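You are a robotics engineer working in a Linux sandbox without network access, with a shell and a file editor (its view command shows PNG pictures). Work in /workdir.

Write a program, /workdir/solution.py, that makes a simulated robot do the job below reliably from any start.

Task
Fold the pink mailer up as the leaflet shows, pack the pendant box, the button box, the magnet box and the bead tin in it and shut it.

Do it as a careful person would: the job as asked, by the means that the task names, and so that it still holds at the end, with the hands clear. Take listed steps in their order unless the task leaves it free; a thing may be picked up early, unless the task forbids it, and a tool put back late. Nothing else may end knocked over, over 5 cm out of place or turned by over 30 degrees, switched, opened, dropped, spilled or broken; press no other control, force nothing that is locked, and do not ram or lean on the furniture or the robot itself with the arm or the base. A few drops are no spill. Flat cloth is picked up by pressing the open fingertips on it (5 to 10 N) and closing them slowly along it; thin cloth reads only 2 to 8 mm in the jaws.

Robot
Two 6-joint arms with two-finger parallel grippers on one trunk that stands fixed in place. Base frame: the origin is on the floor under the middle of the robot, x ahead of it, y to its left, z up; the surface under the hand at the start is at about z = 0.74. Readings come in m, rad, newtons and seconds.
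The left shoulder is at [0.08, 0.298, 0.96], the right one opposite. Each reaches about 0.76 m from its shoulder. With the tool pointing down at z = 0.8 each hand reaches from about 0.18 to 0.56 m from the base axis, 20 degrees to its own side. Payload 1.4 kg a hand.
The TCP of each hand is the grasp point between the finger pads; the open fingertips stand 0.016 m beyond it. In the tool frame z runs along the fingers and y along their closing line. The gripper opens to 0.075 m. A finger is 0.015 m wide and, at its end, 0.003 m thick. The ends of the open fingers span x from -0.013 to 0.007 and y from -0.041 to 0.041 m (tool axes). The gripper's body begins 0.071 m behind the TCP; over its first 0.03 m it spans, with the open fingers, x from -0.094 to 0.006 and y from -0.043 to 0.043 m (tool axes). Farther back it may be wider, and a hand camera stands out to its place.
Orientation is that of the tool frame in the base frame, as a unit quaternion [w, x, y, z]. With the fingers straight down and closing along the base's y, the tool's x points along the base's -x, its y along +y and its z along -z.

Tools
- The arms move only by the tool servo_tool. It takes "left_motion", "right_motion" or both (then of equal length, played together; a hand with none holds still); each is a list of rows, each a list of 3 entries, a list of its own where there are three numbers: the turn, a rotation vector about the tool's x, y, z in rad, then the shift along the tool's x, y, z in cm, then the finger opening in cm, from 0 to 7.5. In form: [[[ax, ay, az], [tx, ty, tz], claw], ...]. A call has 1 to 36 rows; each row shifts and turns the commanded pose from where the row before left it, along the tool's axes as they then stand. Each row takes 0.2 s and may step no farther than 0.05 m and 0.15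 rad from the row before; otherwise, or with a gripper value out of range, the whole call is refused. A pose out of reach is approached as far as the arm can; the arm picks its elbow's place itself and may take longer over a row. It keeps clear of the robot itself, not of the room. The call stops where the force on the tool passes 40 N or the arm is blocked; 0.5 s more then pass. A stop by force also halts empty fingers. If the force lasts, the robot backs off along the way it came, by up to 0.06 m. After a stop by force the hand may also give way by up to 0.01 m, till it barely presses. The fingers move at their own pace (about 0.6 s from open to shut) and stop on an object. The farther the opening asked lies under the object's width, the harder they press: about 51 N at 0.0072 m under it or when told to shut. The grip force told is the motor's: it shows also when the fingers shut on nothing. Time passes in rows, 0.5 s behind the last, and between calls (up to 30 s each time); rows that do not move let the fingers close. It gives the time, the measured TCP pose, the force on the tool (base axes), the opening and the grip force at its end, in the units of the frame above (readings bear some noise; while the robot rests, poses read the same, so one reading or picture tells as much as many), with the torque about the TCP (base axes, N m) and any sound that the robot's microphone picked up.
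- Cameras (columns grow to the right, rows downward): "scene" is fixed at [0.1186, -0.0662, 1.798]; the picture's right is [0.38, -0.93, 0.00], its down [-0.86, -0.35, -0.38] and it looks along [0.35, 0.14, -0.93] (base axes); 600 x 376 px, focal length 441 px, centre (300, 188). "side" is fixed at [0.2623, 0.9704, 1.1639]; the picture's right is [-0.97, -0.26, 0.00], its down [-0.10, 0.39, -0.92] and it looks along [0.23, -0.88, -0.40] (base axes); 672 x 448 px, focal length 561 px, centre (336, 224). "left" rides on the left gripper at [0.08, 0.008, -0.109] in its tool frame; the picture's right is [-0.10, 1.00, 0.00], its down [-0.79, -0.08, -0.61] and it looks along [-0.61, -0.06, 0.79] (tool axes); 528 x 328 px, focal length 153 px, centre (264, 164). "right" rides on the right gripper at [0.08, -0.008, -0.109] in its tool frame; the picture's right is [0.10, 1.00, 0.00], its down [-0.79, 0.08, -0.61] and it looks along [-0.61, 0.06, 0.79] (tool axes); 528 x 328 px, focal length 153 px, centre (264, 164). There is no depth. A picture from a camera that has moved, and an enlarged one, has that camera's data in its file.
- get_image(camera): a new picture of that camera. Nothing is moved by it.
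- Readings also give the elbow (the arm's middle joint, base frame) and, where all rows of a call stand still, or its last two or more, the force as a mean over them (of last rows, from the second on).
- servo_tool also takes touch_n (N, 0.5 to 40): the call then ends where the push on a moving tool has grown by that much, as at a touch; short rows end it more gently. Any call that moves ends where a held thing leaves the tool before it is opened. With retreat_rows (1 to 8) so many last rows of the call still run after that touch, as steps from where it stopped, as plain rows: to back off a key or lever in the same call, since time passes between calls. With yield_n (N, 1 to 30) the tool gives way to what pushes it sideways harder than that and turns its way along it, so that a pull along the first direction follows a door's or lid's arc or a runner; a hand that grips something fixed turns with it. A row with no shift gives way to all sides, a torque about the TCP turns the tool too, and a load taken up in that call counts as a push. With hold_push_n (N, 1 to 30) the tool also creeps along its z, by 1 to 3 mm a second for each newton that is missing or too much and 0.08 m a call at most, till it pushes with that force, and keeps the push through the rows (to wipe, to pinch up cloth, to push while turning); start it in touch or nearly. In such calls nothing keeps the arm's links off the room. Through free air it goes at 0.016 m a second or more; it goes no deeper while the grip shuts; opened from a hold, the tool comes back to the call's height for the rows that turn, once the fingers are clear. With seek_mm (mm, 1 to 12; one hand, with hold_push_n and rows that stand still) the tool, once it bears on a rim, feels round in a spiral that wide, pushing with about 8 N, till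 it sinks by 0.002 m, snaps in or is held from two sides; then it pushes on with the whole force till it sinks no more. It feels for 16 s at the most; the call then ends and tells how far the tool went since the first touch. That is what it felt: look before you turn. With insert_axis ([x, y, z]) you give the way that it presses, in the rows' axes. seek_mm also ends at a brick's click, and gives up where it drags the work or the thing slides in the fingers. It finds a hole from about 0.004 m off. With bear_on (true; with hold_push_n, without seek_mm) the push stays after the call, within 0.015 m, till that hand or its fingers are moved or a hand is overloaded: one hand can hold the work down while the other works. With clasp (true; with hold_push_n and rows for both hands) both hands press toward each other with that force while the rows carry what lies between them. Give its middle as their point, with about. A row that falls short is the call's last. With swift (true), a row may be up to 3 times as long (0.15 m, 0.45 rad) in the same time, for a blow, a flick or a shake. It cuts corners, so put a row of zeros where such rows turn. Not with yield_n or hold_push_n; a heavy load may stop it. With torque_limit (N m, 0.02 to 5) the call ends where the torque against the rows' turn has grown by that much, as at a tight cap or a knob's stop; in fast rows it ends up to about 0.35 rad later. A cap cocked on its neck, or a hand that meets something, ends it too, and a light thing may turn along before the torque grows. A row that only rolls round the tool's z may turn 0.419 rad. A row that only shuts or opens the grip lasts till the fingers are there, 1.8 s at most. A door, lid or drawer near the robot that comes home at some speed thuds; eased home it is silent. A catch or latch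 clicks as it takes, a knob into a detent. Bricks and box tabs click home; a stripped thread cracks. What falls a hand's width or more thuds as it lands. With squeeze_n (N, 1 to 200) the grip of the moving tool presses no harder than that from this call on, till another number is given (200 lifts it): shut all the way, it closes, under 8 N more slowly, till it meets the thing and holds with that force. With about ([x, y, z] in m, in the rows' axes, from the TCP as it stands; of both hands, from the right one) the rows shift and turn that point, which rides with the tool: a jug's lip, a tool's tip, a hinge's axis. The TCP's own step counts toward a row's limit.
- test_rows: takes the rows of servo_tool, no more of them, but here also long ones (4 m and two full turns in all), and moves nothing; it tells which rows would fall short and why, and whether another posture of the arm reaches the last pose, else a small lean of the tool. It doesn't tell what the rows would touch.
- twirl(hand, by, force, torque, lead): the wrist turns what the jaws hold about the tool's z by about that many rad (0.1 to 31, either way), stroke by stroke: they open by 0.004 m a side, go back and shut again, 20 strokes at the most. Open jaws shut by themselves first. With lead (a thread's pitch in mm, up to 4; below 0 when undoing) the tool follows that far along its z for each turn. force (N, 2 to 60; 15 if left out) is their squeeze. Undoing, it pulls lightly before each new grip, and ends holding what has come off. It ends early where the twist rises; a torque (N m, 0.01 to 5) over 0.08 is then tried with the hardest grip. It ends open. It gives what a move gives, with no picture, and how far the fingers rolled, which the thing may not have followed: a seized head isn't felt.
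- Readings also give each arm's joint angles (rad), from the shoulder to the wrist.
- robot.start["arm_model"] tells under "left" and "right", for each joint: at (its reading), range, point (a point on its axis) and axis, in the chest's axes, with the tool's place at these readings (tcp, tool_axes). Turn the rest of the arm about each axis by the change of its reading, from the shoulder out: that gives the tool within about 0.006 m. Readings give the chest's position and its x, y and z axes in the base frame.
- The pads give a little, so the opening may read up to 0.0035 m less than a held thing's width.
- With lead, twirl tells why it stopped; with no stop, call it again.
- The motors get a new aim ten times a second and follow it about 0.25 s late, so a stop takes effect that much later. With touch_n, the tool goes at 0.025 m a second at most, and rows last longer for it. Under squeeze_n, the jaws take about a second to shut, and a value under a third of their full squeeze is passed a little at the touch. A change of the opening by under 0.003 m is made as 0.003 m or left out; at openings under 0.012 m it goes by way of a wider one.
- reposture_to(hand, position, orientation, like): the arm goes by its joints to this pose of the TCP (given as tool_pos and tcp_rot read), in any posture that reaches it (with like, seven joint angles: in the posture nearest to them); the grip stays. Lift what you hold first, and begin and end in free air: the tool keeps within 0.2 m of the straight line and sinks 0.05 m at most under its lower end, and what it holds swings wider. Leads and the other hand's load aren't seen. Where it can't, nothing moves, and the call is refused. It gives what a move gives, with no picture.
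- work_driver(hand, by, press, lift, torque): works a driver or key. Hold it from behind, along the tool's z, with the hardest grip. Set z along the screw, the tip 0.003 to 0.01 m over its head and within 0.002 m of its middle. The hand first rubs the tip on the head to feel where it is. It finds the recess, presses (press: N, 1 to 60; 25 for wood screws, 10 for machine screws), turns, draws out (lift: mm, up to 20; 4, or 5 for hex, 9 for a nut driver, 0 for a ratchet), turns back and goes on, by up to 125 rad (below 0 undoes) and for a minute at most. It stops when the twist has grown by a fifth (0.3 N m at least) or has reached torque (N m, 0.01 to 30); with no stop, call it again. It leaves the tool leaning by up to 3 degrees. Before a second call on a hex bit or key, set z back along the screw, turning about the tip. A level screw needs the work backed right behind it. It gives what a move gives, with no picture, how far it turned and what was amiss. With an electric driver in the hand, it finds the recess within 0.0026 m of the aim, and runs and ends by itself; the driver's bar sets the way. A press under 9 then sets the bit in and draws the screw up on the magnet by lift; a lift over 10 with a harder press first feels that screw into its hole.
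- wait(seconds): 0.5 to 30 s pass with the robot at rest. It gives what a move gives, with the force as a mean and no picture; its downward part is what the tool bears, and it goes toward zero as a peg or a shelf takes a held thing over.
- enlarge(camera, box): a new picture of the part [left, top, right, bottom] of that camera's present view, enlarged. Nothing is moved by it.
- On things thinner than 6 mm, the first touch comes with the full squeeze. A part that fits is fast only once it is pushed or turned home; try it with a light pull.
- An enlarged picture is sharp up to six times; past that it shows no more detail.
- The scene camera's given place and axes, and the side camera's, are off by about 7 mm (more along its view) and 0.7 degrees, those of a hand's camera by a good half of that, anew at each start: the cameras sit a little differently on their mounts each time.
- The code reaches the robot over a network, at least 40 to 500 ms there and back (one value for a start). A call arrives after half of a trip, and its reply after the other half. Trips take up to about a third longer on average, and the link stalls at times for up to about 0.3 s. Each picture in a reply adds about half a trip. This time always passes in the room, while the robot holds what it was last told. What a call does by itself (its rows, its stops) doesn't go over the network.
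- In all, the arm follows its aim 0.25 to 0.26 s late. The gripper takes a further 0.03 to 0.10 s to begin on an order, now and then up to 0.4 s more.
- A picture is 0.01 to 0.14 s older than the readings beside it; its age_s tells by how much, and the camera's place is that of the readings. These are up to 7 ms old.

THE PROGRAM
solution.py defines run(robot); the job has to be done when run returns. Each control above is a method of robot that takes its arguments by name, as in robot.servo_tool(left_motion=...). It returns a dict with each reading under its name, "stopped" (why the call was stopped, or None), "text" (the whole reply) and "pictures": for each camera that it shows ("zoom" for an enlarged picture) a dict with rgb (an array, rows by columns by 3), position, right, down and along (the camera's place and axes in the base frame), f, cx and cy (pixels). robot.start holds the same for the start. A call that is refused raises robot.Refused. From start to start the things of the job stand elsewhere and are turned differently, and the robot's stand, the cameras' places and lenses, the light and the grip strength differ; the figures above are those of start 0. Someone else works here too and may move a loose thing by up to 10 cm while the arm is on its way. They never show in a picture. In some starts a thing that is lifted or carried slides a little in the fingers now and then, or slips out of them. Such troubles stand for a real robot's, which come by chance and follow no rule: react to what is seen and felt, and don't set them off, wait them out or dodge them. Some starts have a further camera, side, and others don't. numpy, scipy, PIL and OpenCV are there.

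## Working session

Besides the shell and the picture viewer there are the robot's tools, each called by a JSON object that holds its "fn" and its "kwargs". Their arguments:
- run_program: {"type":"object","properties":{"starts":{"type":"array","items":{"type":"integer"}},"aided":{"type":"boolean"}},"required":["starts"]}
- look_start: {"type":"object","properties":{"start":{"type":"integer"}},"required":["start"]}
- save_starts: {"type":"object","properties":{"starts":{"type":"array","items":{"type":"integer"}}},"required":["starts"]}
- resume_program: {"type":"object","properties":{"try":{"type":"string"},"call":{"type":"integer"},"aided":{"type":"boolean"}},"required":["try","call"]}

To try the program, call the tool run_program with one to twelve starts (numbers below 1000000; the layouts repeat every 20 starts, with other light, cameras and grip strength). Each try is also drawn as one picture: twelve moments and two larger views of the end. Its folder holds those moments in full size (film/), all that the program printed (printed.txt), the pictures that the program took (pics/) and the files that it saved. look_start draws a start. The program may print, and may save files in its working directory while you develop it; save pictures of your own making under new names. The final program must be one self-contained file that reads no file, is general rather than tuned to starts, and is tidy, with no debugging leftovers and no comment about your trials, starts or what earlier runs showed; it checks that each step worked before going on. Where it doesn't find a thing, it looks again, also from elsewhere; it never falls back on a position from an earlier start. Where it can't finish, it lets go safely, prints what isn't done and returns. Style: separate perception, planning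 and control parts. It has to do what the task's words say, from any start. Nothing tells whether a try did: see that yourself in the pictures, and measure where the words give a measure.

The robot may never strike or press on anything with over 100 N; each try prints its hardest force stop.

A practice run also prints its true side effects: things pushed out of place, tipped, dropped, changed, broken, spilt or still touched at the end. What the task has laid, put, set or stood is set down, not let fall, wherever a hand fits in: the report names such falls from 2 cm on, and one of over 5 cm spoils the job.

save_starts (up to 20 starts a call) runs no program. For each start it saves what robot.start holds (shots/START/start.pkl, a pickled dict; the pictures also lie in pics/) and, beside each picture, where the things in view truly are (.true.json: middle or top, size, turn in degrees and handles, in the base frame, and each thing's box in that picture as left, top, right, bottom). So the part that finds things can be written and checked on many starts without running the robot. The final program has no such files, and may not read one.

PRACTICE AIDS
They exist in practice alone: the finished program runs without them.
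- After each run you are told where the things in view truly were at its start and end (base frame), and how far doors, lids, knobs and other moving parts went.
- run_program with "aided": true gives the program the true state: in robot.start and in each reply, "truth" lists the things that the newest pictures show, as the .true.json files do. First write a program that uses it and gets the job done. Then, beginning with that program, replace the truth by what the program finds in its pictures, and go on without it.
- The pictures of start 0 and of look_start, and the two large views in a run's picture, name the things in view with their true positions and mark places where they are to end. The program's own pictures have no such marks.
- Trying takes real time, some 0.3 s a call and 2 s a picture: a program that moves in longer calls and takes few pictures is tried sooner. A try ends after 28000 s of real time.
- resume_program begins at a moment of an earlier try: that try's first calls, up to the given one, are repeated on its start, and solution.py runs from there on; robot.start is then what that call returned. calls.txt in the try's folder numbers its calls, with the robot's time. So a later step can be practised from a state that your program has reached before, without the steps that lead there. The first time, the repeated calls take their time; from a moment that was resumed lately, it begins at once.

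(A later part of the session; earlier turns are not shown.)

```bash
cd /workdir && cat src/20_vision.py src/30_eyes.py
```

```text
# ----------------------------------------------------------------------------
# Perception
# ----------------------------------------------------------------------------

class View:
    """A picture with its camera. A hand's camera comes with the hand's pose as it was read."""

    def __init__(self, picture, name="scene", pose=None):
        self.name, self.pose = name, pose
        self.rgb = np.asarray(picture["rgb"], np.float32)
        self.f, self.centre = picture["f"], vec(picture["cx"], picture["cy"])
        self.given = rigid(np.c_[picture["right"], picture["down"], picture["along"]], 1000 * vec(*picture["position"]))
        self.camera = self.given
        self.joints = joints_for(name, pose)[0] if pose else None
        self.hidden = np.zeros(self.rgb.shape[:2], np.uint8)
        smooth = cv2.GaussianBlur(self.rgb, (0, 0), 0.8)
        red, green, blue = np.moveaxis(smooth, -1, 0)
        self.pink = (red + blue - 2 * green) / (red + green + blue + 60)
        self.colour = np.log(smooth + 20)

    def placed(self, errors, play=np.zeros(6)):
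        """The camera's true pose, from the known errors and what this picture alone is off by."""
        if self.pose is None:
            return nudge(errors[self.name] + play, self.given[:3, 3]) @ self.given
        mounted = self.given @ nudge(errors[self.name + " mount"], 0 * UP)
        return nudge(play, self.pose.p) @ misreading(self.name, self.joints, errors[self.name]) @ mounted

    def project(self, points, camera=None):
        camera = self.camera if camera is None else camera
        seen = (np.asarray(points, float) - camera[:3, 3]) @ camera[:3, :3]
        return self.centre + self.f * seen[..., :2] / np.maximum(seen[..., 2:], 1.0)

    def rays(self, pixels):
        flat = (np.asarray(pixels, float) - self.centre) / self.f
        return np.concatenate([flat, np.ones_like(flat[..., :1])], -1) @ self.camera[:3, :3].T

    def on_plane(self, pixels, z):
        rays = self.rays(pixels)
        return self.camera[:3, 3] + rays * ((z - self.camera[2, 3]) / rays[..., 2:])

    def sample(self, image, pixels, order=1, outside=0.0):
        """Pixel (i, j) covers the columns i to i + 1 and the rows j to j + 1."""
        return ndimage.map_coordinates(image, [pixels[..., 1] - 0.5, pixels[..., 0] - 0.5], order=order, cval=outside)

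    def silhouette(self, solids, margin):
        """Marks what these convex solids cover, widened by a margin in mm."""
        mask = np.zeros_like(self.hidden)
        for corners in solids:
            depth = (corners - self.camera[:3, 3]) @ self.camera[:3, 2]
            if (depth > 15).sum() > 2:
                hull = cv2.convexHull(np.clip(self.project(corners[depth > 15]), -5000, 5000).astype(np.int32))
                cv2.fillConvexPoly(mask, hull, 1)
                if margin:
                    cv2.polylines(mask, [hull], True, 1, int(np.clip(2 * margin * self.f / depth[depth > 15].mean(), 1, 60)))
        return mask


def gripper_solids(hand, w):
    """Convex pieces of a gripper, in tool axes."""
    def block(*spans):
        return np.array(np.meshgrid(*spans), float).reshape(3, -1).T

    blade = ([(7, 0, 16), (-3, 0, 16), (7, 3, 16), (-3, 3, 16), (7, 0, -9), (-23, 0, -9), (7, 7, -9), (-23, 5, -9)],
             [(7, 0, -9), (-23, 0, -9), (7, 7, -9), (-23, 5, -9), (7, 0, -46), (-62, 0, -46), (7, 22, -46), (-62, 14, -46)],
             [(7, 0, -46), (-62, 0, -46), (7, 22, -46), (-62, 14, -46), (7, 0, -71), (7, 30, -71), (-92, 0, -58), (-92, 18, -71)])
    solids = [np.array(piece, float) * (1, f, 1) + (0, f * w / 2, 0) for f in (1, -1) for piece in blade]
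    stalk = -8 * SIDE[hand]
    return solids + [block((-90, 6), (-45, 45), (-88, -71)), block((-73, -15), (-29, 29), (-135, -88)),
                     block((-20, 85), (stalk - 6, stalk + 6), (-134, -120)), block((70, 106), (stalk - 14, stalk + 14), (-135, -105))]


def arm_solids(hand, pose):
    """Convex pieces of a whole arm, in the world."""
    def rod(a, b, radius):
        ring = np.array([(cos(t), sin(t), 0) for t in range(0, 360, 45)]) @ axes(vec(*b) - a, vec(3, 5, 8)).T * radius * 1.08
        return np.r_[ring + a, ring + b]

    frames = links(hand, joints_for(hand, pose)[0])
    rods = ((1, (0, 0, 0), (0, 0, 264), 34), (1, (0, -48, 264), (0, 48, 264), 34), (2, (0, 0, 0), (-60, 0, 55), 33),
            (2, (-60, 0, 45), (-60, 0, 245), 28), (3, (0, -35, 0), (0, 35, 0), 30), (3, (25, 0, -20), (25, 0, -55), 28),
            (3, (38, 0, -74), (92, 0, -74), 29), (4, (0, 0, 28), (0, 0, -36), 30))
    return ([apply(frames[link], rod(a, b, radius)) for link, a, b, radius in rods]
            + [apply(rigid(pose.R, pose.p), piece) for piece in gripper_solids(hand, pose.w)])


class Slab:
    """A panel as a convex solid, with points along the outlines of its two faces."""

    def __init__(self, name):
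        outline = PANELS[name].outline
        folds = [p for n, p in PANELS.items() if p.parent and name in (n, p.parent)]
        planes, pink, points, tangents = [(0, 0, 1, -BOARD), (0, 0, -1, 0)], [True, True], [], []
        for a, b in zip(outline, np.roll(outline, -1, 0)):
            along = unit(b - a)
            out = vec(along[1], -along[0])
            out *= np.sign(out @ (a - outline.mean(0)))
            planes.append((*out, 0, -out @ a))
            pink.append(any(abs(out @ p.outward) > 0.999 and abs((a - p.fold) @ p.outward) < 1 for p in folds))
            count = int(np.linalg.norm(b - a) / 5)
            for share in (np.arange(count) + 0.5) / max(count, 1):
                x, y = a + share * (b - a)
                if not (name == "front" and abs(x) < 13 and y < -RIM + 1 or name.endswith("inner") and abs(y) < 11):
                    points += [(x, y, 0), (x, y, BOARD)]
                    tangents += [(*along, 0)] * 2
        self.planes, self.pink = np.array(planes, float), np.array(pink)
        self.points, self.tangents = np.reshape(points, (-1, 3)), np.reshape(tangents, (-1, 3))


SLABS = {name: Slab(name) for name in PANELS}


def cast(frames, origin, rays):
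    """For each ray, the depth at which it meets the mailer and whether it meets a pink face there."""
    depth, pink = np.full(len(rays), np.inf), np.zeros(len(rays), bool)
    for name, slab in SLABS.items():
        R, p = frames[name][:3, :3], frames[name][:3, 3]
        rate = rays @ (R @ slab.planes[:, :3].T)
        rate[np.abs(rate) < 1e-9] = 1e-9
        crossing = -(slab.planes[:, :3] @ (R.T @ (origin - p)) + slab.planes[:, 3]) / rate
        entering = np.where(rate < 0, crossing, -np.inf)
        enter = entering.max(1)
        hit = (enter < np.where(rate > 0, crossing, np.inf).min(1)) & (enter > 0) & (enter < depth)
        depth[hit], pink[hit] = enter[hit], slab.pink[entering.argmax(1)[hit]]
    return depth, pink


OUTLINE_OWNER = np.array([name for name, slab in SLABS.items() for _ in slab.points])


def outline_points(frames, ahead=0.0):
    return np.concatenate([apply(frames[name], slab.points + ahead * slab.tangents) for name, slab in SLABS.items()])


def pink_borders(view, box, chosen=True):
    """The outline points at which the view should show pink ending: index, pixel, way out of the pink, pixels per mm."""
    frames = box.panel_frames()
    points = outline_points(frames)
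    pixels = view.project(points)
    tangents = view.project(outline_points(frames, 1.0)) - pixels
    length = np.linalg.norm(tangents, axis=1)
    depth = (points - view.camera[:3, 3]) @ view.camera[:3, 2]
    index = np.flatnonzero(chosen & (depth > 25) & (length * depth / view.f > 0.25) & (view.sample(view.hidden, pixels, 0, 1) == 0))
    pixels, depth = pixels[index], depth[index]
    normals = tangents[index, ::-1] * (1, -1) / length[index, None]
    wide = np.maximum(1.5, 2.6 * view.f / depth)[:, None]
    beside = np.concatenate([pixels + step * normals for step in (-wide, -1.5, -0.3, 0.3, 1.5, wide)])
    far, pink = (values.reshape(6, -1) for values in cast(frames, view.camera[:3, 3], view.rays(beside)))
    slit = pink[0] & pink[5] & (np.abs(far[0] - depth) < 10) & (np.abs(far[5] - depth) < 10)
    keep = (np.minimum(far[2], far[3]) > depth - 6) & (pink[1] == pink[2]) & (pink[3] == pink[4]) & (pink[2] != pink[3]) & ~slit
    return index[keep], pixels[keep], (normals * np.where(pink[2], 1, -1)[:, None])[keep], view.f / depth[keep]


def find_steps(view, pixels, normals, reach):
    """Along each normal, within reach (pixels), the offset of the best fall from pink, and its strength."""
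    offsets = np.arange(-int(reach.max()) - 2, int(reach.max()) + 3)
    line = pixels[:, None] + offsets[:, None] * normals[:, None]
    across = normals[:, None, ::-1] * (1, -1)
    profile = sum(view.sample(view.pink, line + k * across) for k in (-1.5, 0, 1.5)) / 3
    fall = profile[:, :-2] - profile[:, 2:]
    fall[view.sample(view.hidden, line[:, 1:-1], 0, 1) > 0] = 0
    merit = np.minimum(fall, 0.08 + fall / 10) * np.exp(-(offsets[1:-1] / reach[:, None]) ** 2)
    merit[:, [0, -1]] = -1
    merit[:, 1:-1][(fall[:, 1:-1] < fall[:, :-2]) | (fall[:, 1:-1] < fall[:, 2:])] = -1
    rows, best = np.arange(len(pixels)), np.clip(merit.argmax(1), 1, fall.shape[1] - 2)
    before, peak, after = (fall[rows, best + k] for k in (-1, 0, 1))
    fine = np.clip((after - before) / np.maximum(2 * (2 * peak - before - after), 1e-6), -0.5, 0.5)
    found = offsets[1:-1][best] + fine
    return found, np.where(np.abs(found) <= reach, np.clip((peak - 0.012) / 0.03, 0, 1), 0)


def pink_votes(view, box):
    """For each pixel, 1 if it is as pink as the mailer, -1 if it is not, and 0 if that can't be told."""
    near = (view.silhouette(box.corners(), 30) > 0) & (view.hidden == 0)
    level = np.percentile(view.pink[near], 80) if near.any() else 0.0
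    return np.clip((view.pink - level + 0.085) / 0.02, -1, 1) * (view.hidden == 0)


def evidence(view, votes, box, chosen):
    """How well a view bears out the mailer: by the pink that it covers, and by the chosen outline points."""
    index, pixels, normals, scale = pink_borders(view, box, chosen)
    total = (votes * view.silhouette(box.corners(), 0)).sum() * (np.linalg.norm(box.origin - view.camera[:3, 3]) / view.f) ** 2 / 80
    if len(index):
        offsets, strength = find_steps(view, pixels, normals, np.clip(4 * scale, 2.5, 80))
        total += (strength * np.exp(-(offsets / np.hypot(1, 3 * scale)) ** 2) - 0.35).sum()
    return total


SWINGS = {"base": (0, 21, 2), "front": (0, 111, 3), "back": (0, 105, 2), "lid": (-20, 101, 3), "tuck": (-10, 121, 3),
          "ear": (-60, 141, 5), "wing": (-10, 141, 4), "outer": (0, 91, 3), "inner": (0, 131, 3)}


def scan_fold(views, box, name):
    """The angle of one fold that the views bear out best. Where they tell little, the angle stays."""
    chosen, votes = np.isin(OUTLINE_OWNER, hanging_on(name)), [pink_votes(view, box) for view in views]
    angles = np.r_[box.folds[name], np.arange(*SWINGS[name.split()[-1]])]
    totals = vec(*[sum(evidence(*seen, box.folded({name: a}), chosen) for seen in zip(views, votes)) for a in angles])
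    totals[0] += 4
    return angles[totals.argmax()]


class Fit:
    """Fits the mailer, and if asked the robot's errors, to the borders of the pink in some views.

    spread names the mailer's unknowns ("x", "y", "yaw" or a panel) with the standard deviations of their first
    guesses. With doubt, the covariance of the errors that LEARNED lists, these are fitted too."""

    LEARNED = [("scene", k) for k in range(6)] + [(hand, k) for hand in HANDS for k in range(9)]
    PLAY = vec(1.2, 1.2, 1.0, 0.2, 0.2, 0.2)  # of a hand's camera, from picture to picture

    def __init__(self, box, views, errors, spread, doubt=None):
        self.start, self.views, self.known = box.copy(), views, errors
        spread = {**spread, **{(i, k): self.PLAY[k] for i, view in enumerate(views) if view.pose for k in range(6)}}
        self.names, self.prior = list(spread), np.diag(vec(*spread.values()) ** -2.0)
        if doubt is not None:
            self.names, self.prior = self.LEARNED + self.names, linalg.block_diag(np.linalg.inv(doubt), self.prior)
        self.values = np.zeros(len(self.names))

    def state(self, values):
        """The mailer, the errors, and each view's play."""
        box, errors = self.start.copy(), {name: known.copy() for name, known in self.known.items()}
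        errors.update({i: np.zeros(6) for i in range(len(self.views))})
        for name, value in zip(self.names, values):
            if isinstance(name, tuple):
                errors[name[0]][name[1]] += value
            elif name in box.folds:
                box.folds[name] += value
            elif name == "yaw":
                box.yaw += value
            else:
                box.origin["xyz".index(name)] += value
        return box, errors

    def measure(self, reach):
        """Looks for each border within reach (mm). Gives their outline indices, misses (pixels),
        tolerances, strengths, and how the misses change with the unknowns."""
        self.box, self.errors = self.state(self.values)
        points = outline_points(self.box.panel_frames())
        others = [self.state(self.values + 0.1 * e) for e in np.eye(len(self.names))]
        shifts = {k: outline_points(box.panel_frames()) for k, (box, _) in enumerate(others) if isinstance(self.names[k], str)}
        found = [(np.zeros(0, int), *np.zeros((3, 0)), np.zeros((0, len(self.names))))]
        for i, view in enumerate(self.views):
            view.camera = view.placed(self.errors, self.errors[i])
            index, pixels, normals, scale = pink_borders(view, self.box)
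            if len(index):
                offsets, strength = find_steps(view, pixels, normals, np.clip(reach * scale, 2.5, 80))
                slopes = np.zeros((len(index), len(self.names)))
                for k, (name, (_, errors)) in enumerate(zip(self.names, others)):
                    if k in shifts:
                        slopes[:, k] = ((view.project(shifts[k][index]) - pixels) * normals).sum(1) / 0.1
                    elif name[0] in (i, view.name):
                        slopes[:, k] = ((view.project(points[index], view.placed(errors, errors[i])) - pixels) * normals).sum(1) / 0.1
                found.append((index, -offsets, np.hypot(0.5, max(reach / 3, 0.8) * scale), strength, slopes))
        return [np.concatenate(part) for part in zip(*found)]

    def refine(self, reaches=(14, 10, 6, 4, 2.5, 2.5)):
        for reach in reaches:
            _, miss, noise, strength, slopes = self.measure(reach)
            step = np.zeros(len(self.names))
            for _ in range(5):
                trust = strength / (1 + ((miss + slopes @ step) / noise) ** 2) ** 2 / (2 * noise) ** 2
                normal = slopes.T @ (slopes * trust[:, None]) + self.prior
                step = -np.linalg.solve(normal, slopes.T @ (trust * miss) + self.prior @ self.values)
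            self.values = self.values + step
        self.covariance = np.linalg.inv(normal)
        self.deviation = dict(zip(self.names, np.sqrt(np.diag(self.covariance))))
        index, miss, noise, strength, _ = self.measure(2.5)
        good = strength * np.exp(-(miss / noise / 1.8) ** 2)
        self.agreement = {name: (good[OUTLINE_OWNER[index] == name].sum(), (OUTLINE_OWNER[index] == name).sum()) for name in PANELS}
        return self

    def score(self, names=PANELS):
        """The share of these panels' expected borders that were found."""
        good, count = np.reshape([self.agreement[name] for name in names], (-1, 2)).sum(0)
        return good / (count + 5)

    def belies(self, name):
        """Whether the views miss most of the borders that go with a fold."""
        good, count = np.sum([self.agreement[other] for other in hanging_on(name)], 0)
        return good < 0.4 * (count - 8)


def finger_outline(w):
    """Points along the open fingers' outline as their own camera sees it, and the outline's direction there."""
    corners = np.array([(6.7, 19.25, -42), (6.7, 6.3, -11), (6.7, 2.2, 14), (6.7, 0, 14), (-7.7, 0, 14), (-26.1, 0, -11), (-39.2, 0, -32)])
    sides = ((0, np.linspace(0.1, 0.85, 8)), (1, np.linspace(0.2, 0.85, 5)), (2, [0.5, 0.6]),
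             (4, np.linspace(0.15, 0.9, 6)), (5, np.linspace(0.2, 0.9, 4)))
    points = np.array([corners[k] + t * (corners[k + 1] - corners[k]) for k, shares in sides for t in shares]) + (0, w / 2, 0)
    along = np.array([unit(corners[k + 1] - corners[k]) for k, shares in sides for _ in shares])
    return np.r_[points, points * (1, -1, 1)], np.r_[along, along * (-1, 1, -1)]


def fit_mount(views):
    """How a hand's camera sits off its given place, from where it shows the open fingers."""
    view, mount = views[0], np.zeros(6)
    light = cv2.GaussianBlur(np.mean([v.rgb.max(2) for v in views], 0), (0, 0), 0.6)
    points, along = finger_outline(view.pose.w)
    in_tool = np.linalg.inv(rigid(view.pose.R, view.pose.p)) @ view.given

    def seen(values, ahead=0):
        return view.project(points + ahead * along, in_tool @ nudge(values, 0 * UP))

    for reach in (10, 6, 3, 2.5):
        normals = np.array([unit(t[::-1] * (-1, 1)) for t in seen(mount, 1) - seen(mount)])
        offsets = np.arange(-reach, reach + 0.01, 0.25)
        profile = view.sample(light, seen(mount)[:, None] + offsets[:, None] * normals[:, None])
        rise = profile[:, 4:] - profile[:, :-4]
        found = seen(mount) + offsets[2:-2][rise.argmax(1), None] * normals
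        strength = np.clip((rise.max(1) - 6) / 12, 0, 1)
        mount = optimize.least_squares(lambda m: np.r_[((seen(m) - found) * normals).sum(1) * strength / 0.5, m / (2, 2, 5, 0.3, 0.3, 0.3)],
                                       mount, loss="soft_l1").x
    return mount


class Plan:
    """The table as seen from straight above, in cells of some mm: rows along x, columns along y."""

    def __init__(self, cell, low=(-50, -700), high=(950, 750)):
        self.cell, self.low = cell, vec(*low)
        self.places = np.stack(np.meshgrid(*[np.arange(a, b, cell) for a, b in zip(low, high)], indexing="ij"), -1) + cell / 2

    def cells(self, points):
        return tuple(np.moveaxis(((points - self.low) / self.cell).astype(int), -1, 0))

    def draw(self, view, image, z=TABLE):
        """A picture's values in each cell, and whether the view shows the cell."""
        pixels = view.project(np.concatenate([self.places, np.full_like(self.places[..., :1], z)], -1))
        layers = [view.sample(layer, pixels) for layer in np.moveaxis(np.atleast_3d(image), -1, 0)]
        return np.squeeze(np.stack(layers, -1)), view.sample(view.hidden, pixels, 0, 1) == 0


def search_mailer(view, box, reach, swing):
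    """Where, within reach and swing of where it was, the mailer's shape best matches the pink in a view of the whole table."""
    plan, best, half = Plan(5.0), (-np.inf, None), 90
    pink, shown = plan.draw(view, view.pink)
    votes = (np.clip((pink - np.median(pink[shown]) - 0.05) / 0.025, -1, 1) * shown).astype(np.float32)
    near = np.linalg.norm(plan.places - box.origin[:2], axis=-1) < reach
    for yaw in box.yaw + np.arange(-swing, swing, 3):
        shape = np.zeros((2 * half + 1, 2 * half + 1), np.float32)
        for corners in Mailer(box.origin, yaw, box.folds).corners():
            cells = (view.on_plane(view.project(corners), TABLE) - box.origin)[:, :2] / plan.cell + half
            cv2.fillPoly(shape, [np.round(cells[:, ::-1] * 8).astype(np.int32)], 1, shift=3)
        match = cv2.matchTemplate(np.pad(votes, half), 1.5 * shape - 0.5 * cv2.dilate(shape, np.ones((9, 9))), cv2.TM_CCORR) * near
        if match.max() > best[0]:
            best = match.max(), Mailer((*plan.places[np.unravel_index(match.argmax(), match.shape)], TABLE), wrap(yaw), box.folds)
    return best[1]


def fit_folds(views, errors, box, doubtful, fixed):
    """Fits the mailer's place and folds. The doubtful folds may be at any angle; the fixed ones are taken as they are."""
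    loose = [name for name in PANELS if name not in fixed and not name.endswith("top")]
    fit = Fit(box, views, errors, {"x": 10, "y": 10, "yaw": 3, **dict.fromkeys(doubtful, 6)}).refine((20, 14, 10, 6, 4))
    for _ in range(3):
        box, scanned = fit.box, [name for name in loose if name in doubtful or fit.belies(name)]
        before = box.copy()
        for name in scanned:
            box.folds[name] = scan_fold(views, box, name)
        fit = Fit(box, views, errors, {"x": 4, "y": 4, "yaw": 1.5, **dict.fromkeys(loose, 3)}).refine((8, 6, 4, 2.5, 2.5))
        if all(abs(fit.box.folds[name] - before.folds[name]) < 6 for name in scanned):
            break
    return fit


class Eyes:
    """Takes the pictures, learns the errors of the cameras and the arms, and follows the mailer."""

    def __init__(self, arms):
        self.arms, self.errors = arms, arms.errors
        start = arms.robot.start["pictures"]
        self.errors["scene"] = np.zeros(6)
        self.doubt = np.diag(vec(5, 5, 8, 0.5, 0.5, 0.5, *[7, 7, 4, 0.6, 1, 1, 1.8, 1.8, 2] * 2) ** 2)
        self.whole = {"scene": View(start["scene"])}
        for hand in HANDS:
            self.whole[hand] = View(start[hand], hand, arms.as_read(hand))
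            self.errors[hand + " mount"] = fit_mount([self.whole[hand]])

    def prepare(self, picture, name):
        """A view with its camera set right and the arms hidden."""
        view = View(picture, name, self.arms.as_read(name) if name in HANDS else None)
        view.camera = view.placed(self.errors)
        for hand in HANDS:
            solids = arm_solids(hand, self.arms.pose(hand))
            view.hidden |= view.silhouette(solids[8:16], 3) if hand == name else view.silhouette(solids, 10)
        return view

    def take(self, name):
        return self.prepare(self.arms.call("get_image", camera=name)["pictures"][name], name)

    def close_up(self, points, margin=30, name="scene"):
        """An enlarged view of these points."""
        whole = self.whole[name]
        height, width = whole.hidden.shape
        camera = whole.placed(self.errors)
        if name in HANDS:
            now = self.arms.pose(name)
            camera = rigid(now.R, now.p) @ np.linalg.inv(rigid(whole.pose.R, whole.pose.p)) @ whole.given
        pixels = whole.project(np.concatenate([points + margin * vec(x, y, 0) for x in (-1, 1) for y in (-1, 1)]), camera)
        low = np.clip(pixels.min(0), 0, (width - 20, height - 20))
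        high = np.clip(pixels.max(0), low + 20, (width, height))
        return self.prepare(self.arms.call("enlarge", camera=name, box=np.r_[low, high].astype(int).tolist())["pictures"]["zoom"], name)

    def views(self, box, hands):
        return [self.close_up(outline_points(box.panel_frames()), 30, name) for name in ("scene", *hands)]

    def find_flat(self, box=None):
        """The flat blank, or None. Each sight of it also tells more about the errors."""
        for guess in (box, None) if box else (None,):
            guess = guess or search_mailer(self.take("scene"), Mailer((400, 0, TABLE), 0), 500, 180)
            views = self.views(guess, ()) + [self.take(hand) for hand in HANDS]
            fit = Fit(guess, views, self.errors, {"x": 25, "y": 25, "yaw": 5}, self.doubt).refine((30, 20, 14, 10, 6, 4, 2.5, 2.5))
            seen(self, fit)
            if fit.score() > 0.5:
                self.errors.update({name: fit.errors[name] for name in ("scene",) + HANDS})
                self.doubt = fit.covariance[:len(self.doubt), :len(self.doubt)]
                return fit.box
        return None

    def follow(self, box, doubtful, fixed, hands):
        """The mailer as the scene camera and these hands now show it, or None."""
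        for moved_off in (False, True):
            guess = search_mailer(self.take("scene"), box, 160, 60) if moved_off else box
            fit = fit_folds(self.views(guess, hands), self.errors, guess, doubtful, fixed)
            seen(self, fit, guess, doubtful, fixed)
            if fit.score() > 0.45:
                return fit.box.folded({"base": 0.0})
        return None

    def identify(self, names, near, reach=20, camera="scene", z=TABLE + ITEM_HEIGHT):
        """Which of these items lies within reach of a place, or None."""
        view = self.close_up(vec(*near, z)[None], reach + 50, camera)
        fits = [fit_item(view, name, near, reach, z) for name in names]
        seen_item(self, view, fits)
        best = max(fits, key=lambda item: item.score)
        return best if best.score > (0.8 if camera == "scene" else 0.65) else None

    def scan_table(self, box, wanted):
        """A map of the table, and the items found on it. wanted: their names, each with the place to look at first."""
        view = self.take("scene")
        table, items = TableMap(view, box), {}
        for spot in sorted(table.spots, key=lambda spot: min(np.linalg.norm(spot - place) for place in wanted.values())):
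            near = view.on_plane(view.project(vec(*spot, TABLE)), TABLE + ITEM_HEIGHT)[:2]
            item = table.front < near[0] < 830 and self.identify(ITEMS, near, 16)
            if item and (item.name not in items or item.score > items[item.name].score):
                items[item.name] = item
            if all(name in items and items[name].score > 0.95 for name in wanted):
                break
        return table, items
```

```bash
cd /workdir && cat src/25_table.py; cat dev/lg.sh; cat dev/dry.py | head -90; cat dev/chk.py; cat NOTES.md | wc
```

```text
class TableMap(Plan):
    """What a view of the scene camera tells about the table round the mailer."""

    def __init__(self, view, box):
        super().__init__(4.0)
        self.x, self.y = np.moveaxis(self.places, -1, 0)
        colour, self.shown = self.draw(view, view.colour)
        mailer = self.draw(view, view.silhouette(box.corners(), 8))[0] > 0
        self.taken = ndimage.binary_opening((self.unlike_wood(colour, self.shown & ~mailer, box) > 1) & self.shown & ~mailer)
        blobs, count = ndimage.label(ndimage.binary_fill_holes(self.taken) & self.shown & ~mailer)
        areas = np.bincount(blobs.ravel()) * self.cell**2
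        self.spots = [spot for k in range(1, count + 1) if 700 < areas[k] < 9000 for spot in self.middles(blobs == k)]
        fixed = self.taken & (areas[blobs] >= 9000) & (np.abs(self.y) < 200)
        self.front = np.max(self.x[fixed & (self.x < box.origin[0])], initial=100)
        self.back = np.min(self.x[fixed & (self.x > box.origin[0])], initial=900)

    def unlike_wood(self, colour, shown, box):
        """Over 1 where a cell's colour is not the table's, which is fitted outward from the mailer. Shade counts little."""
        x, y = (self.x - box.origin[0] - 40) / 400, (self.y - box.origin[1]) / 400
        terms = np.stack([np.ones_like(x), x, y, x * x, x * y, y * y], -1)
        wood = np.median(colour[shown & (np.abs(x) < 0.35) & (np.abs(y) < 1.1)], 0)
        for reach in (0.4, 0.5, 0.7, 1, 1, 1):
            light = (colour - wood).mean(-1)
            tint = np.linalg.norm(colour - wood - light[..., None], axis=-1)
            unlike = np.linalg.norm([tint / 0.09, np.maximum(light, 0) / 0.25, np.minimum(light, 0) / 0.7], axis=0)
            bare = shown & (unlike < 0.8) & (light > -0.25) & (np.abs(x) < reach) & (np.abs(y) < 1.4)
            wood = terms @ np.linalg.lstsq(terms[bare], colour[bare], rcond=None)[0]
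        return unlike

    def middles(self, blob):
        """The middle of each thing in a blob."""
        depth = ndimage.distance_transform_edt(blob) * self.cell
        while depth.max() > 11:
            spot = self.places[np.unravel_index(depth.argmax(), depth.shape)]
            depth[np.linalg.norm(self.places - spot, axis=-1) < 42] = 0
            yield spot


def top_outline(name):
    """Points round an item's top, or the round tin's label, and the way outward at each."""
    if name == "bead tin":
        outward = np.array([(cos(t), sin(t)) for t in np.arange(32) * 360 / 32])
        return outward * TIN_LABEL / 2, outward
    sides = vec((1, 0), (0, 1), (-1, 0), (0, -1))
    points = [(out + share * out[::-1]) * ITEMS[name] / 2 for out in sides for share in np.linspace(-0.8, 0.8, 8)]
    return np.array(points), np.repeat(sides, 8, 0)


def colour_gap(a, b):
    """How far two colours differ, with a change of brightness at half weight."""
    return np.linalg.norm(a - b - (a - b).mean(-1, keepdims=True) / 2, axis=-1)


def fit_item(view, name, near, reach, z=TABLE + ITEM_HEIGHT):
    """Where within reach of near the item's top fits best: a step all round its outline, and one hue inside."""
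    half = reach + 50
    plan = Plan(0.5, near - half, near + half)
    colour, shown = plan.draw(view, view.colour, z)
    points, outward = top_outline(name)
    best = Item(name, near, 0.0, 0.0)
    for span, step, swing, gap in ((reach, 2.0, np.arange(-90, 90, 5), 2.5), (3, 0.5, np.arange(-6, 6.1, 1.5), 1.5)):
        shifts = np.arange(-span, span + 0.1, step)
        centres = best.xy + np.stack(np.meshgrid(shifts, shifts), -1).reshape(-1, 2)
        found = []
        for yaw in [0.0] if name == "bead tin" else best.yaw + swing:
            rings = np.array([points - gap * outward, points + gap * outward]) @ turn(yaw * UP)[:2, :2].T
            cells = plan.cells(centres[:, None] + rings[:, None])
            (inside, outside), weight = colour[cells], shown[cells].all(0)
            own = (inside * weight[..., None]).sum(1, keepdims=True) / np.maximum(weight.sum(1), 1)[:, None, None]
            contrast = 2 * colour_gap(inside, outside) - colour_gap(inside, own)
            scores = (np.tanh(contrast / 0.2) * weight).sum(1) / (0.7 * weight.sum(1) + 0.3 * len(points))
            found.append(Item(name, centres[scores.argmax()], yaw, scores.max()))
        best = max(found, key=lambda item: item.score)
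    return best
#!/bin/bash
# lg.sh [from-stage] : logs of the newest run
cd /workdir/runs; n=$(ls | tail -1 | cut -d_ -f1)
for d in ${n}_start*; do echo "#### $d"; if [ -n "$1" ]; then sed -n "/checkpoint $1/,\$p" $d/log.txt; else cat $d/log.txt; fi | sed 's/hand out of reach, approached as far as the arm can/OOR/; s/== checkpoint/==/' | cut -c1-200; done
"""dry.py x y yaw [from] : runs solution.py on an ideal robot and reports reach / clearance problems"""
import os,sys; os.environ['DRY']='1'
sys.path[:0]=['/workdir','/workdir/dev']
import numpy as np, cv2, builtins
import card as C, model as M, solution as S
from scipy.spatial.transform import Rotation as Rot
KEY={'front':'FW','back':'BW','lid':'L','tuck':'TF'}
for h in S.HANDS:
    k=h[0].upper(); KEY.update({h+' front ear':k+'FE',h+' back ear':k+'BE',h+' wing':k+'LW',h+' outer':k+'OW',h+' top':k+'WT',h+' inner':k+'IW'})
def F_of(job):
    box=job.box; t=job.__dict__.get('tipped',0); f=dict(box.folds)
    T0=box.frame()@S.nudge(S.vec(0,0,0,0,t,0),S.vec(241,0,0)); T0[:3,3]/=1000
    return C.frames({KEY[n]:v for n,v in f.items()},T0)
def below(names): return [KEY[n] for n in KEY if any(m==n or m in (S.PANELS[n].parent,S.PANELS[S.PANELS[n].parent].parent,'back'*(n=='tuck' or 'wing' in n)) for m in names)]
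def report(P,job):
    out={}; B={}; F=F_of(job); skip=below(job.__dict__.get('moving',()))
    for h,p in P.items():
        q,m=S.joints_for(h,p); B[h]=M.bodies(h,np.radians(q),p.w/1000)
        out[h[0]+' ik']=(m-6,'%.0f J%d'%(m,np.argmin(np.minimum(q-S.JOINT_LOW,S.JOINT_HIGH-q))+1))
        lo=C.lowest([b for b in B[h] if b[0] not in('f+','f-')]); out[h[0]+' low']=((lo[0]-.74)*1000-25,'%.0f %s'%((lo[0]-.74)*1000,lo[1]))
        pts=np.vstack([M.ap(T,s.P) for k,s,T in B[h] if k not in('upper',)]); d=np.maximum(pts[:,0]-.13,np.maximum(.80-pts[:,2],pts[:,2]-.87)).min()*1000
        out[h[0]+' stand']=(d-50,'%.0f'%d)
        for n,v in C.clear(B[h],F).items():
            if n in skip or (v[1] in('f+','f-') and np.abs(F[n][2,2])>.99): continue
            out['%s %s'%(h[0],n)]=(v[0]*1000-5,'%.0f %s'%(v[0]*1000,v[1]))
    d=M.dist(B['left'],B['right']); out['gap']=(d[0]*1000-15,'%.0f %s %s'%(d[0]*1000,d[1],d[2]))
    return out
class Fake:
    class Refused(Exception): pass
    def __init__(s,x,y,yaw):
        s.P={'left':S.Pose(S.vec(290,269,951),S.TOOL_DOWN,75.),'right':S.Pose(S.vec(303,-385,950),S.TOOL_DOWN,75.)}; s.t=0; s.job=None; s.shots=[]; s.on=True
        s.start=s.reply(); s.start['truth']=[dict(name='pink mailer',centre=[x,y,.741],yaw=yaw,tilt=0)]; s.start['pictures']={}
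    def reply(s,stopped=None):
        r=dict(time=s.t,text='heard: click',stopped=stopped)
        for h,p in s.P.items():
            x,y,z,w=Rot.from_matrix(p.R).as_quat(); low=min(S.fingertip(p,f)[2] for f in(1,-1))
            r.update({h+'_tool_pos':(p.p+S.UP*max(0,740-low))/1000,h+'_tcp_rot':[w,x,y,z],h+'_grip_width':p.w/1000,h+'_contact_force':[0,0,0]})
        return r
    def wait(s,seconds): s.t+=seconds; return s.reply()
    def real(s): return {h:p._replace(p=p.p+S.UP*max(0,740-min(S.fingertip(p,f)[2] for f in(1,-1)))) for h,p in s.P.items()}
    def servo_tool(s,left_motion=None,right_motion=None,touch_n=None,**k):
        mo={h:m for h,m in(('left',left_motion),('right',right_motion)) if m}; n=len(next(iter(mo.values()))); worst={}; stopped=None; s.t+=.8
        for i in range(n):
            s.t+=.2
            for h,m in mo.items():
                p=s.P[h]; p=S.Pose(p.p+p.R@np.array(m[i][1])*10,p.R@S.turn(np.degrees(m[i][0])),m[i][2]*10)
                low=min(S.fingertip(p,f)[2] for f in(1,-1))
                if touch_n and low<741.5: p=p._replace(p=p.p+S.UP*(741.5-low)); stopped='row %d'%(i+1)
                s.P[h]=p
            if s.on and (i%2==1 or i==n-1 or stopped):
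                for key,v in report(s.real(),s.job).items():
                    if v[0]<0 and v[0]<worst.get(key,(0,))[0]: worst[key]=(v[0],v[1]+'@%d/%d'%(i+1,n))
            if stopped: break
        seen=s.__dict__.setdefault('seen',{}); worst={k:v for k,v in worst.items() if v[0]<seen.get(k,3)-3}; seen.update({k:v[0] for k,v in worst.items()})
        if worst:
            f=sys._getframe()
            while f and (f.f_code.co_name in('servo_tool','f','call','play','move','go','shift','touch_down','settle')): f=f.f_back
            builtins.print('  !%s:%d'%(f.f_code.co_name,f.f_lineno),'; '.join('%s %s'%(k,v[1]) for k,v in worst.items()))
        return s.reply(stopped)
    def snap(s,job):
        if s.on: s.shots.append(({h:(p.p/1000,p.R,p.w/1000) for h,p in s.real().items()},F_of(job)))
if __name__=='__main__':
    x,y,yaw=map(float,sys.argv[1:4]); r=Fake(x,y,yaw); only=sys.argv[4].split(',') if len(sys.argv)>4 else None
    S.say=lambda *a:None; S.snap=lambda job,*a,**k:r.snap(job)
    def ck(job,tag):
        job.moving=()
        r.on=only is None or tag in only; r.seen={}
        if r.on: builtins.print('==',tag,'t%.0f'%r.t)
    S.checkpoint=ck
    class E:
        def __init__(s,a): pass
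        def find_flat(s,box=None): return box
        def follow(s,box,*a,**k): return box
    S.Eyes=E; init=S.Job.__init__
    def new(self,*a): init(self,*a); r.job=self; self.box=S.Mailer((x,y,740),yaw)
    S.Job.__init__=new
    S.log=lambda *a:None; S.run(r); builtins.print('time',round(r.t))
    if len(sys.argv)>5:
        im=[C.views(P,F,sys.argv[5],W=330,H=270) for P,F in r.shots]; k=max(1,4//len(sys.argv[5]))
        im+=[im[0]*0]*(-len(im)%k); cv2.imwrite('/workdir/pics/m.png',np.vstack([np.hstack(im[i:i+k]) for i in range(0,len(im),k)]))
"""design checks: chk(tag, box, left=pose, right=pose, touch=[panels the fingers may touch])"""
import os,sys; os.environ['DRY']='1'; sys.path[:0]=['/workdir','/workdir/dev']
import numpy as np, cv2, card as C, model as M, solution as S
from solution import *
from dry import KEY
SHOTS=[]
def FF(box):
    T0=box.frame().copy(); T0[:3,3]/=1000; return C.frames({KEY[n]:v for n,v in box.folds.items()},T0)
def chk(tag,box,show=False,lim=8,**P):
    F=FF(box); o=str(tag); B={}
    for h,p in P.items():
        q,m=S.joints_for(h,p); B[h]=M.bodies(h,np.radians(q),p.w/1000)
        o+=' |%s'%h[0]
        if m<15: o+=' IK%.0f(J%d)'%(m,np.argmin(np.minimum(q-S.JOINT_LOW,S.JOINT_HIGH-q))+1)
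        lo=C.lowest([b for b in B[h] if b[0] not in('f+','f-')])
        if lo[0]<.77: o+=' low%.0f'%((lo[0]-.74)*1000)
        lo=C.lowest([b for b in B[h] if b[0] in('f+','f-')])
        if lo[0]<.748: o+=' flow%.0f'%((lo[0]-.74)*1000)
        pts=np.vstack([M.ap(T,s.P) for k,s,T in B[h] if k!='upper']); d=np.maximum(pts[:,0]-.13,np.maximum(.80-pts[:,2],pts[:,2]-.87)).min()*1000
        if d<60: o+=' STAND%.0f'%d
        for grp,l in (([b for b in B[h] if b[0] in('f+','f-')],lim/2),([b for b in B[h] if b[0] not in('f+','f-')],lim*1.5)):
            for n,v in C.clear(grp,F).items():
                if v[0]*1000<l: o+=' %s:%s=%.0f'%(n,v[1],v[0]*1000)
    if len(B)==2:
        d=M.dist(B['left'],B['right'])
        if d[0]<.045: o+=' | gap %.0f %s %s'%(d[0]*1000,d[1],d[2])
    print(o)
    if show: SHOTS.append(({h:(p.p/1000,p.R,p.w/1000) for h,p in P.items()},F))
def draw(which='fs',W=330,H=270):
    im=[C.views(P,F,which,W=W,H=H) for P,F in SHOTS]; k=max(1,4//len(which))
    im+=[im[0]*0]*(-len(im)%k); cv2.imwrite('/workdir/pics/m.png',np.vstack([np.hstack(im[i:i+k]) for i in range(0,len(im),k)]))
     53    1237    7270
```

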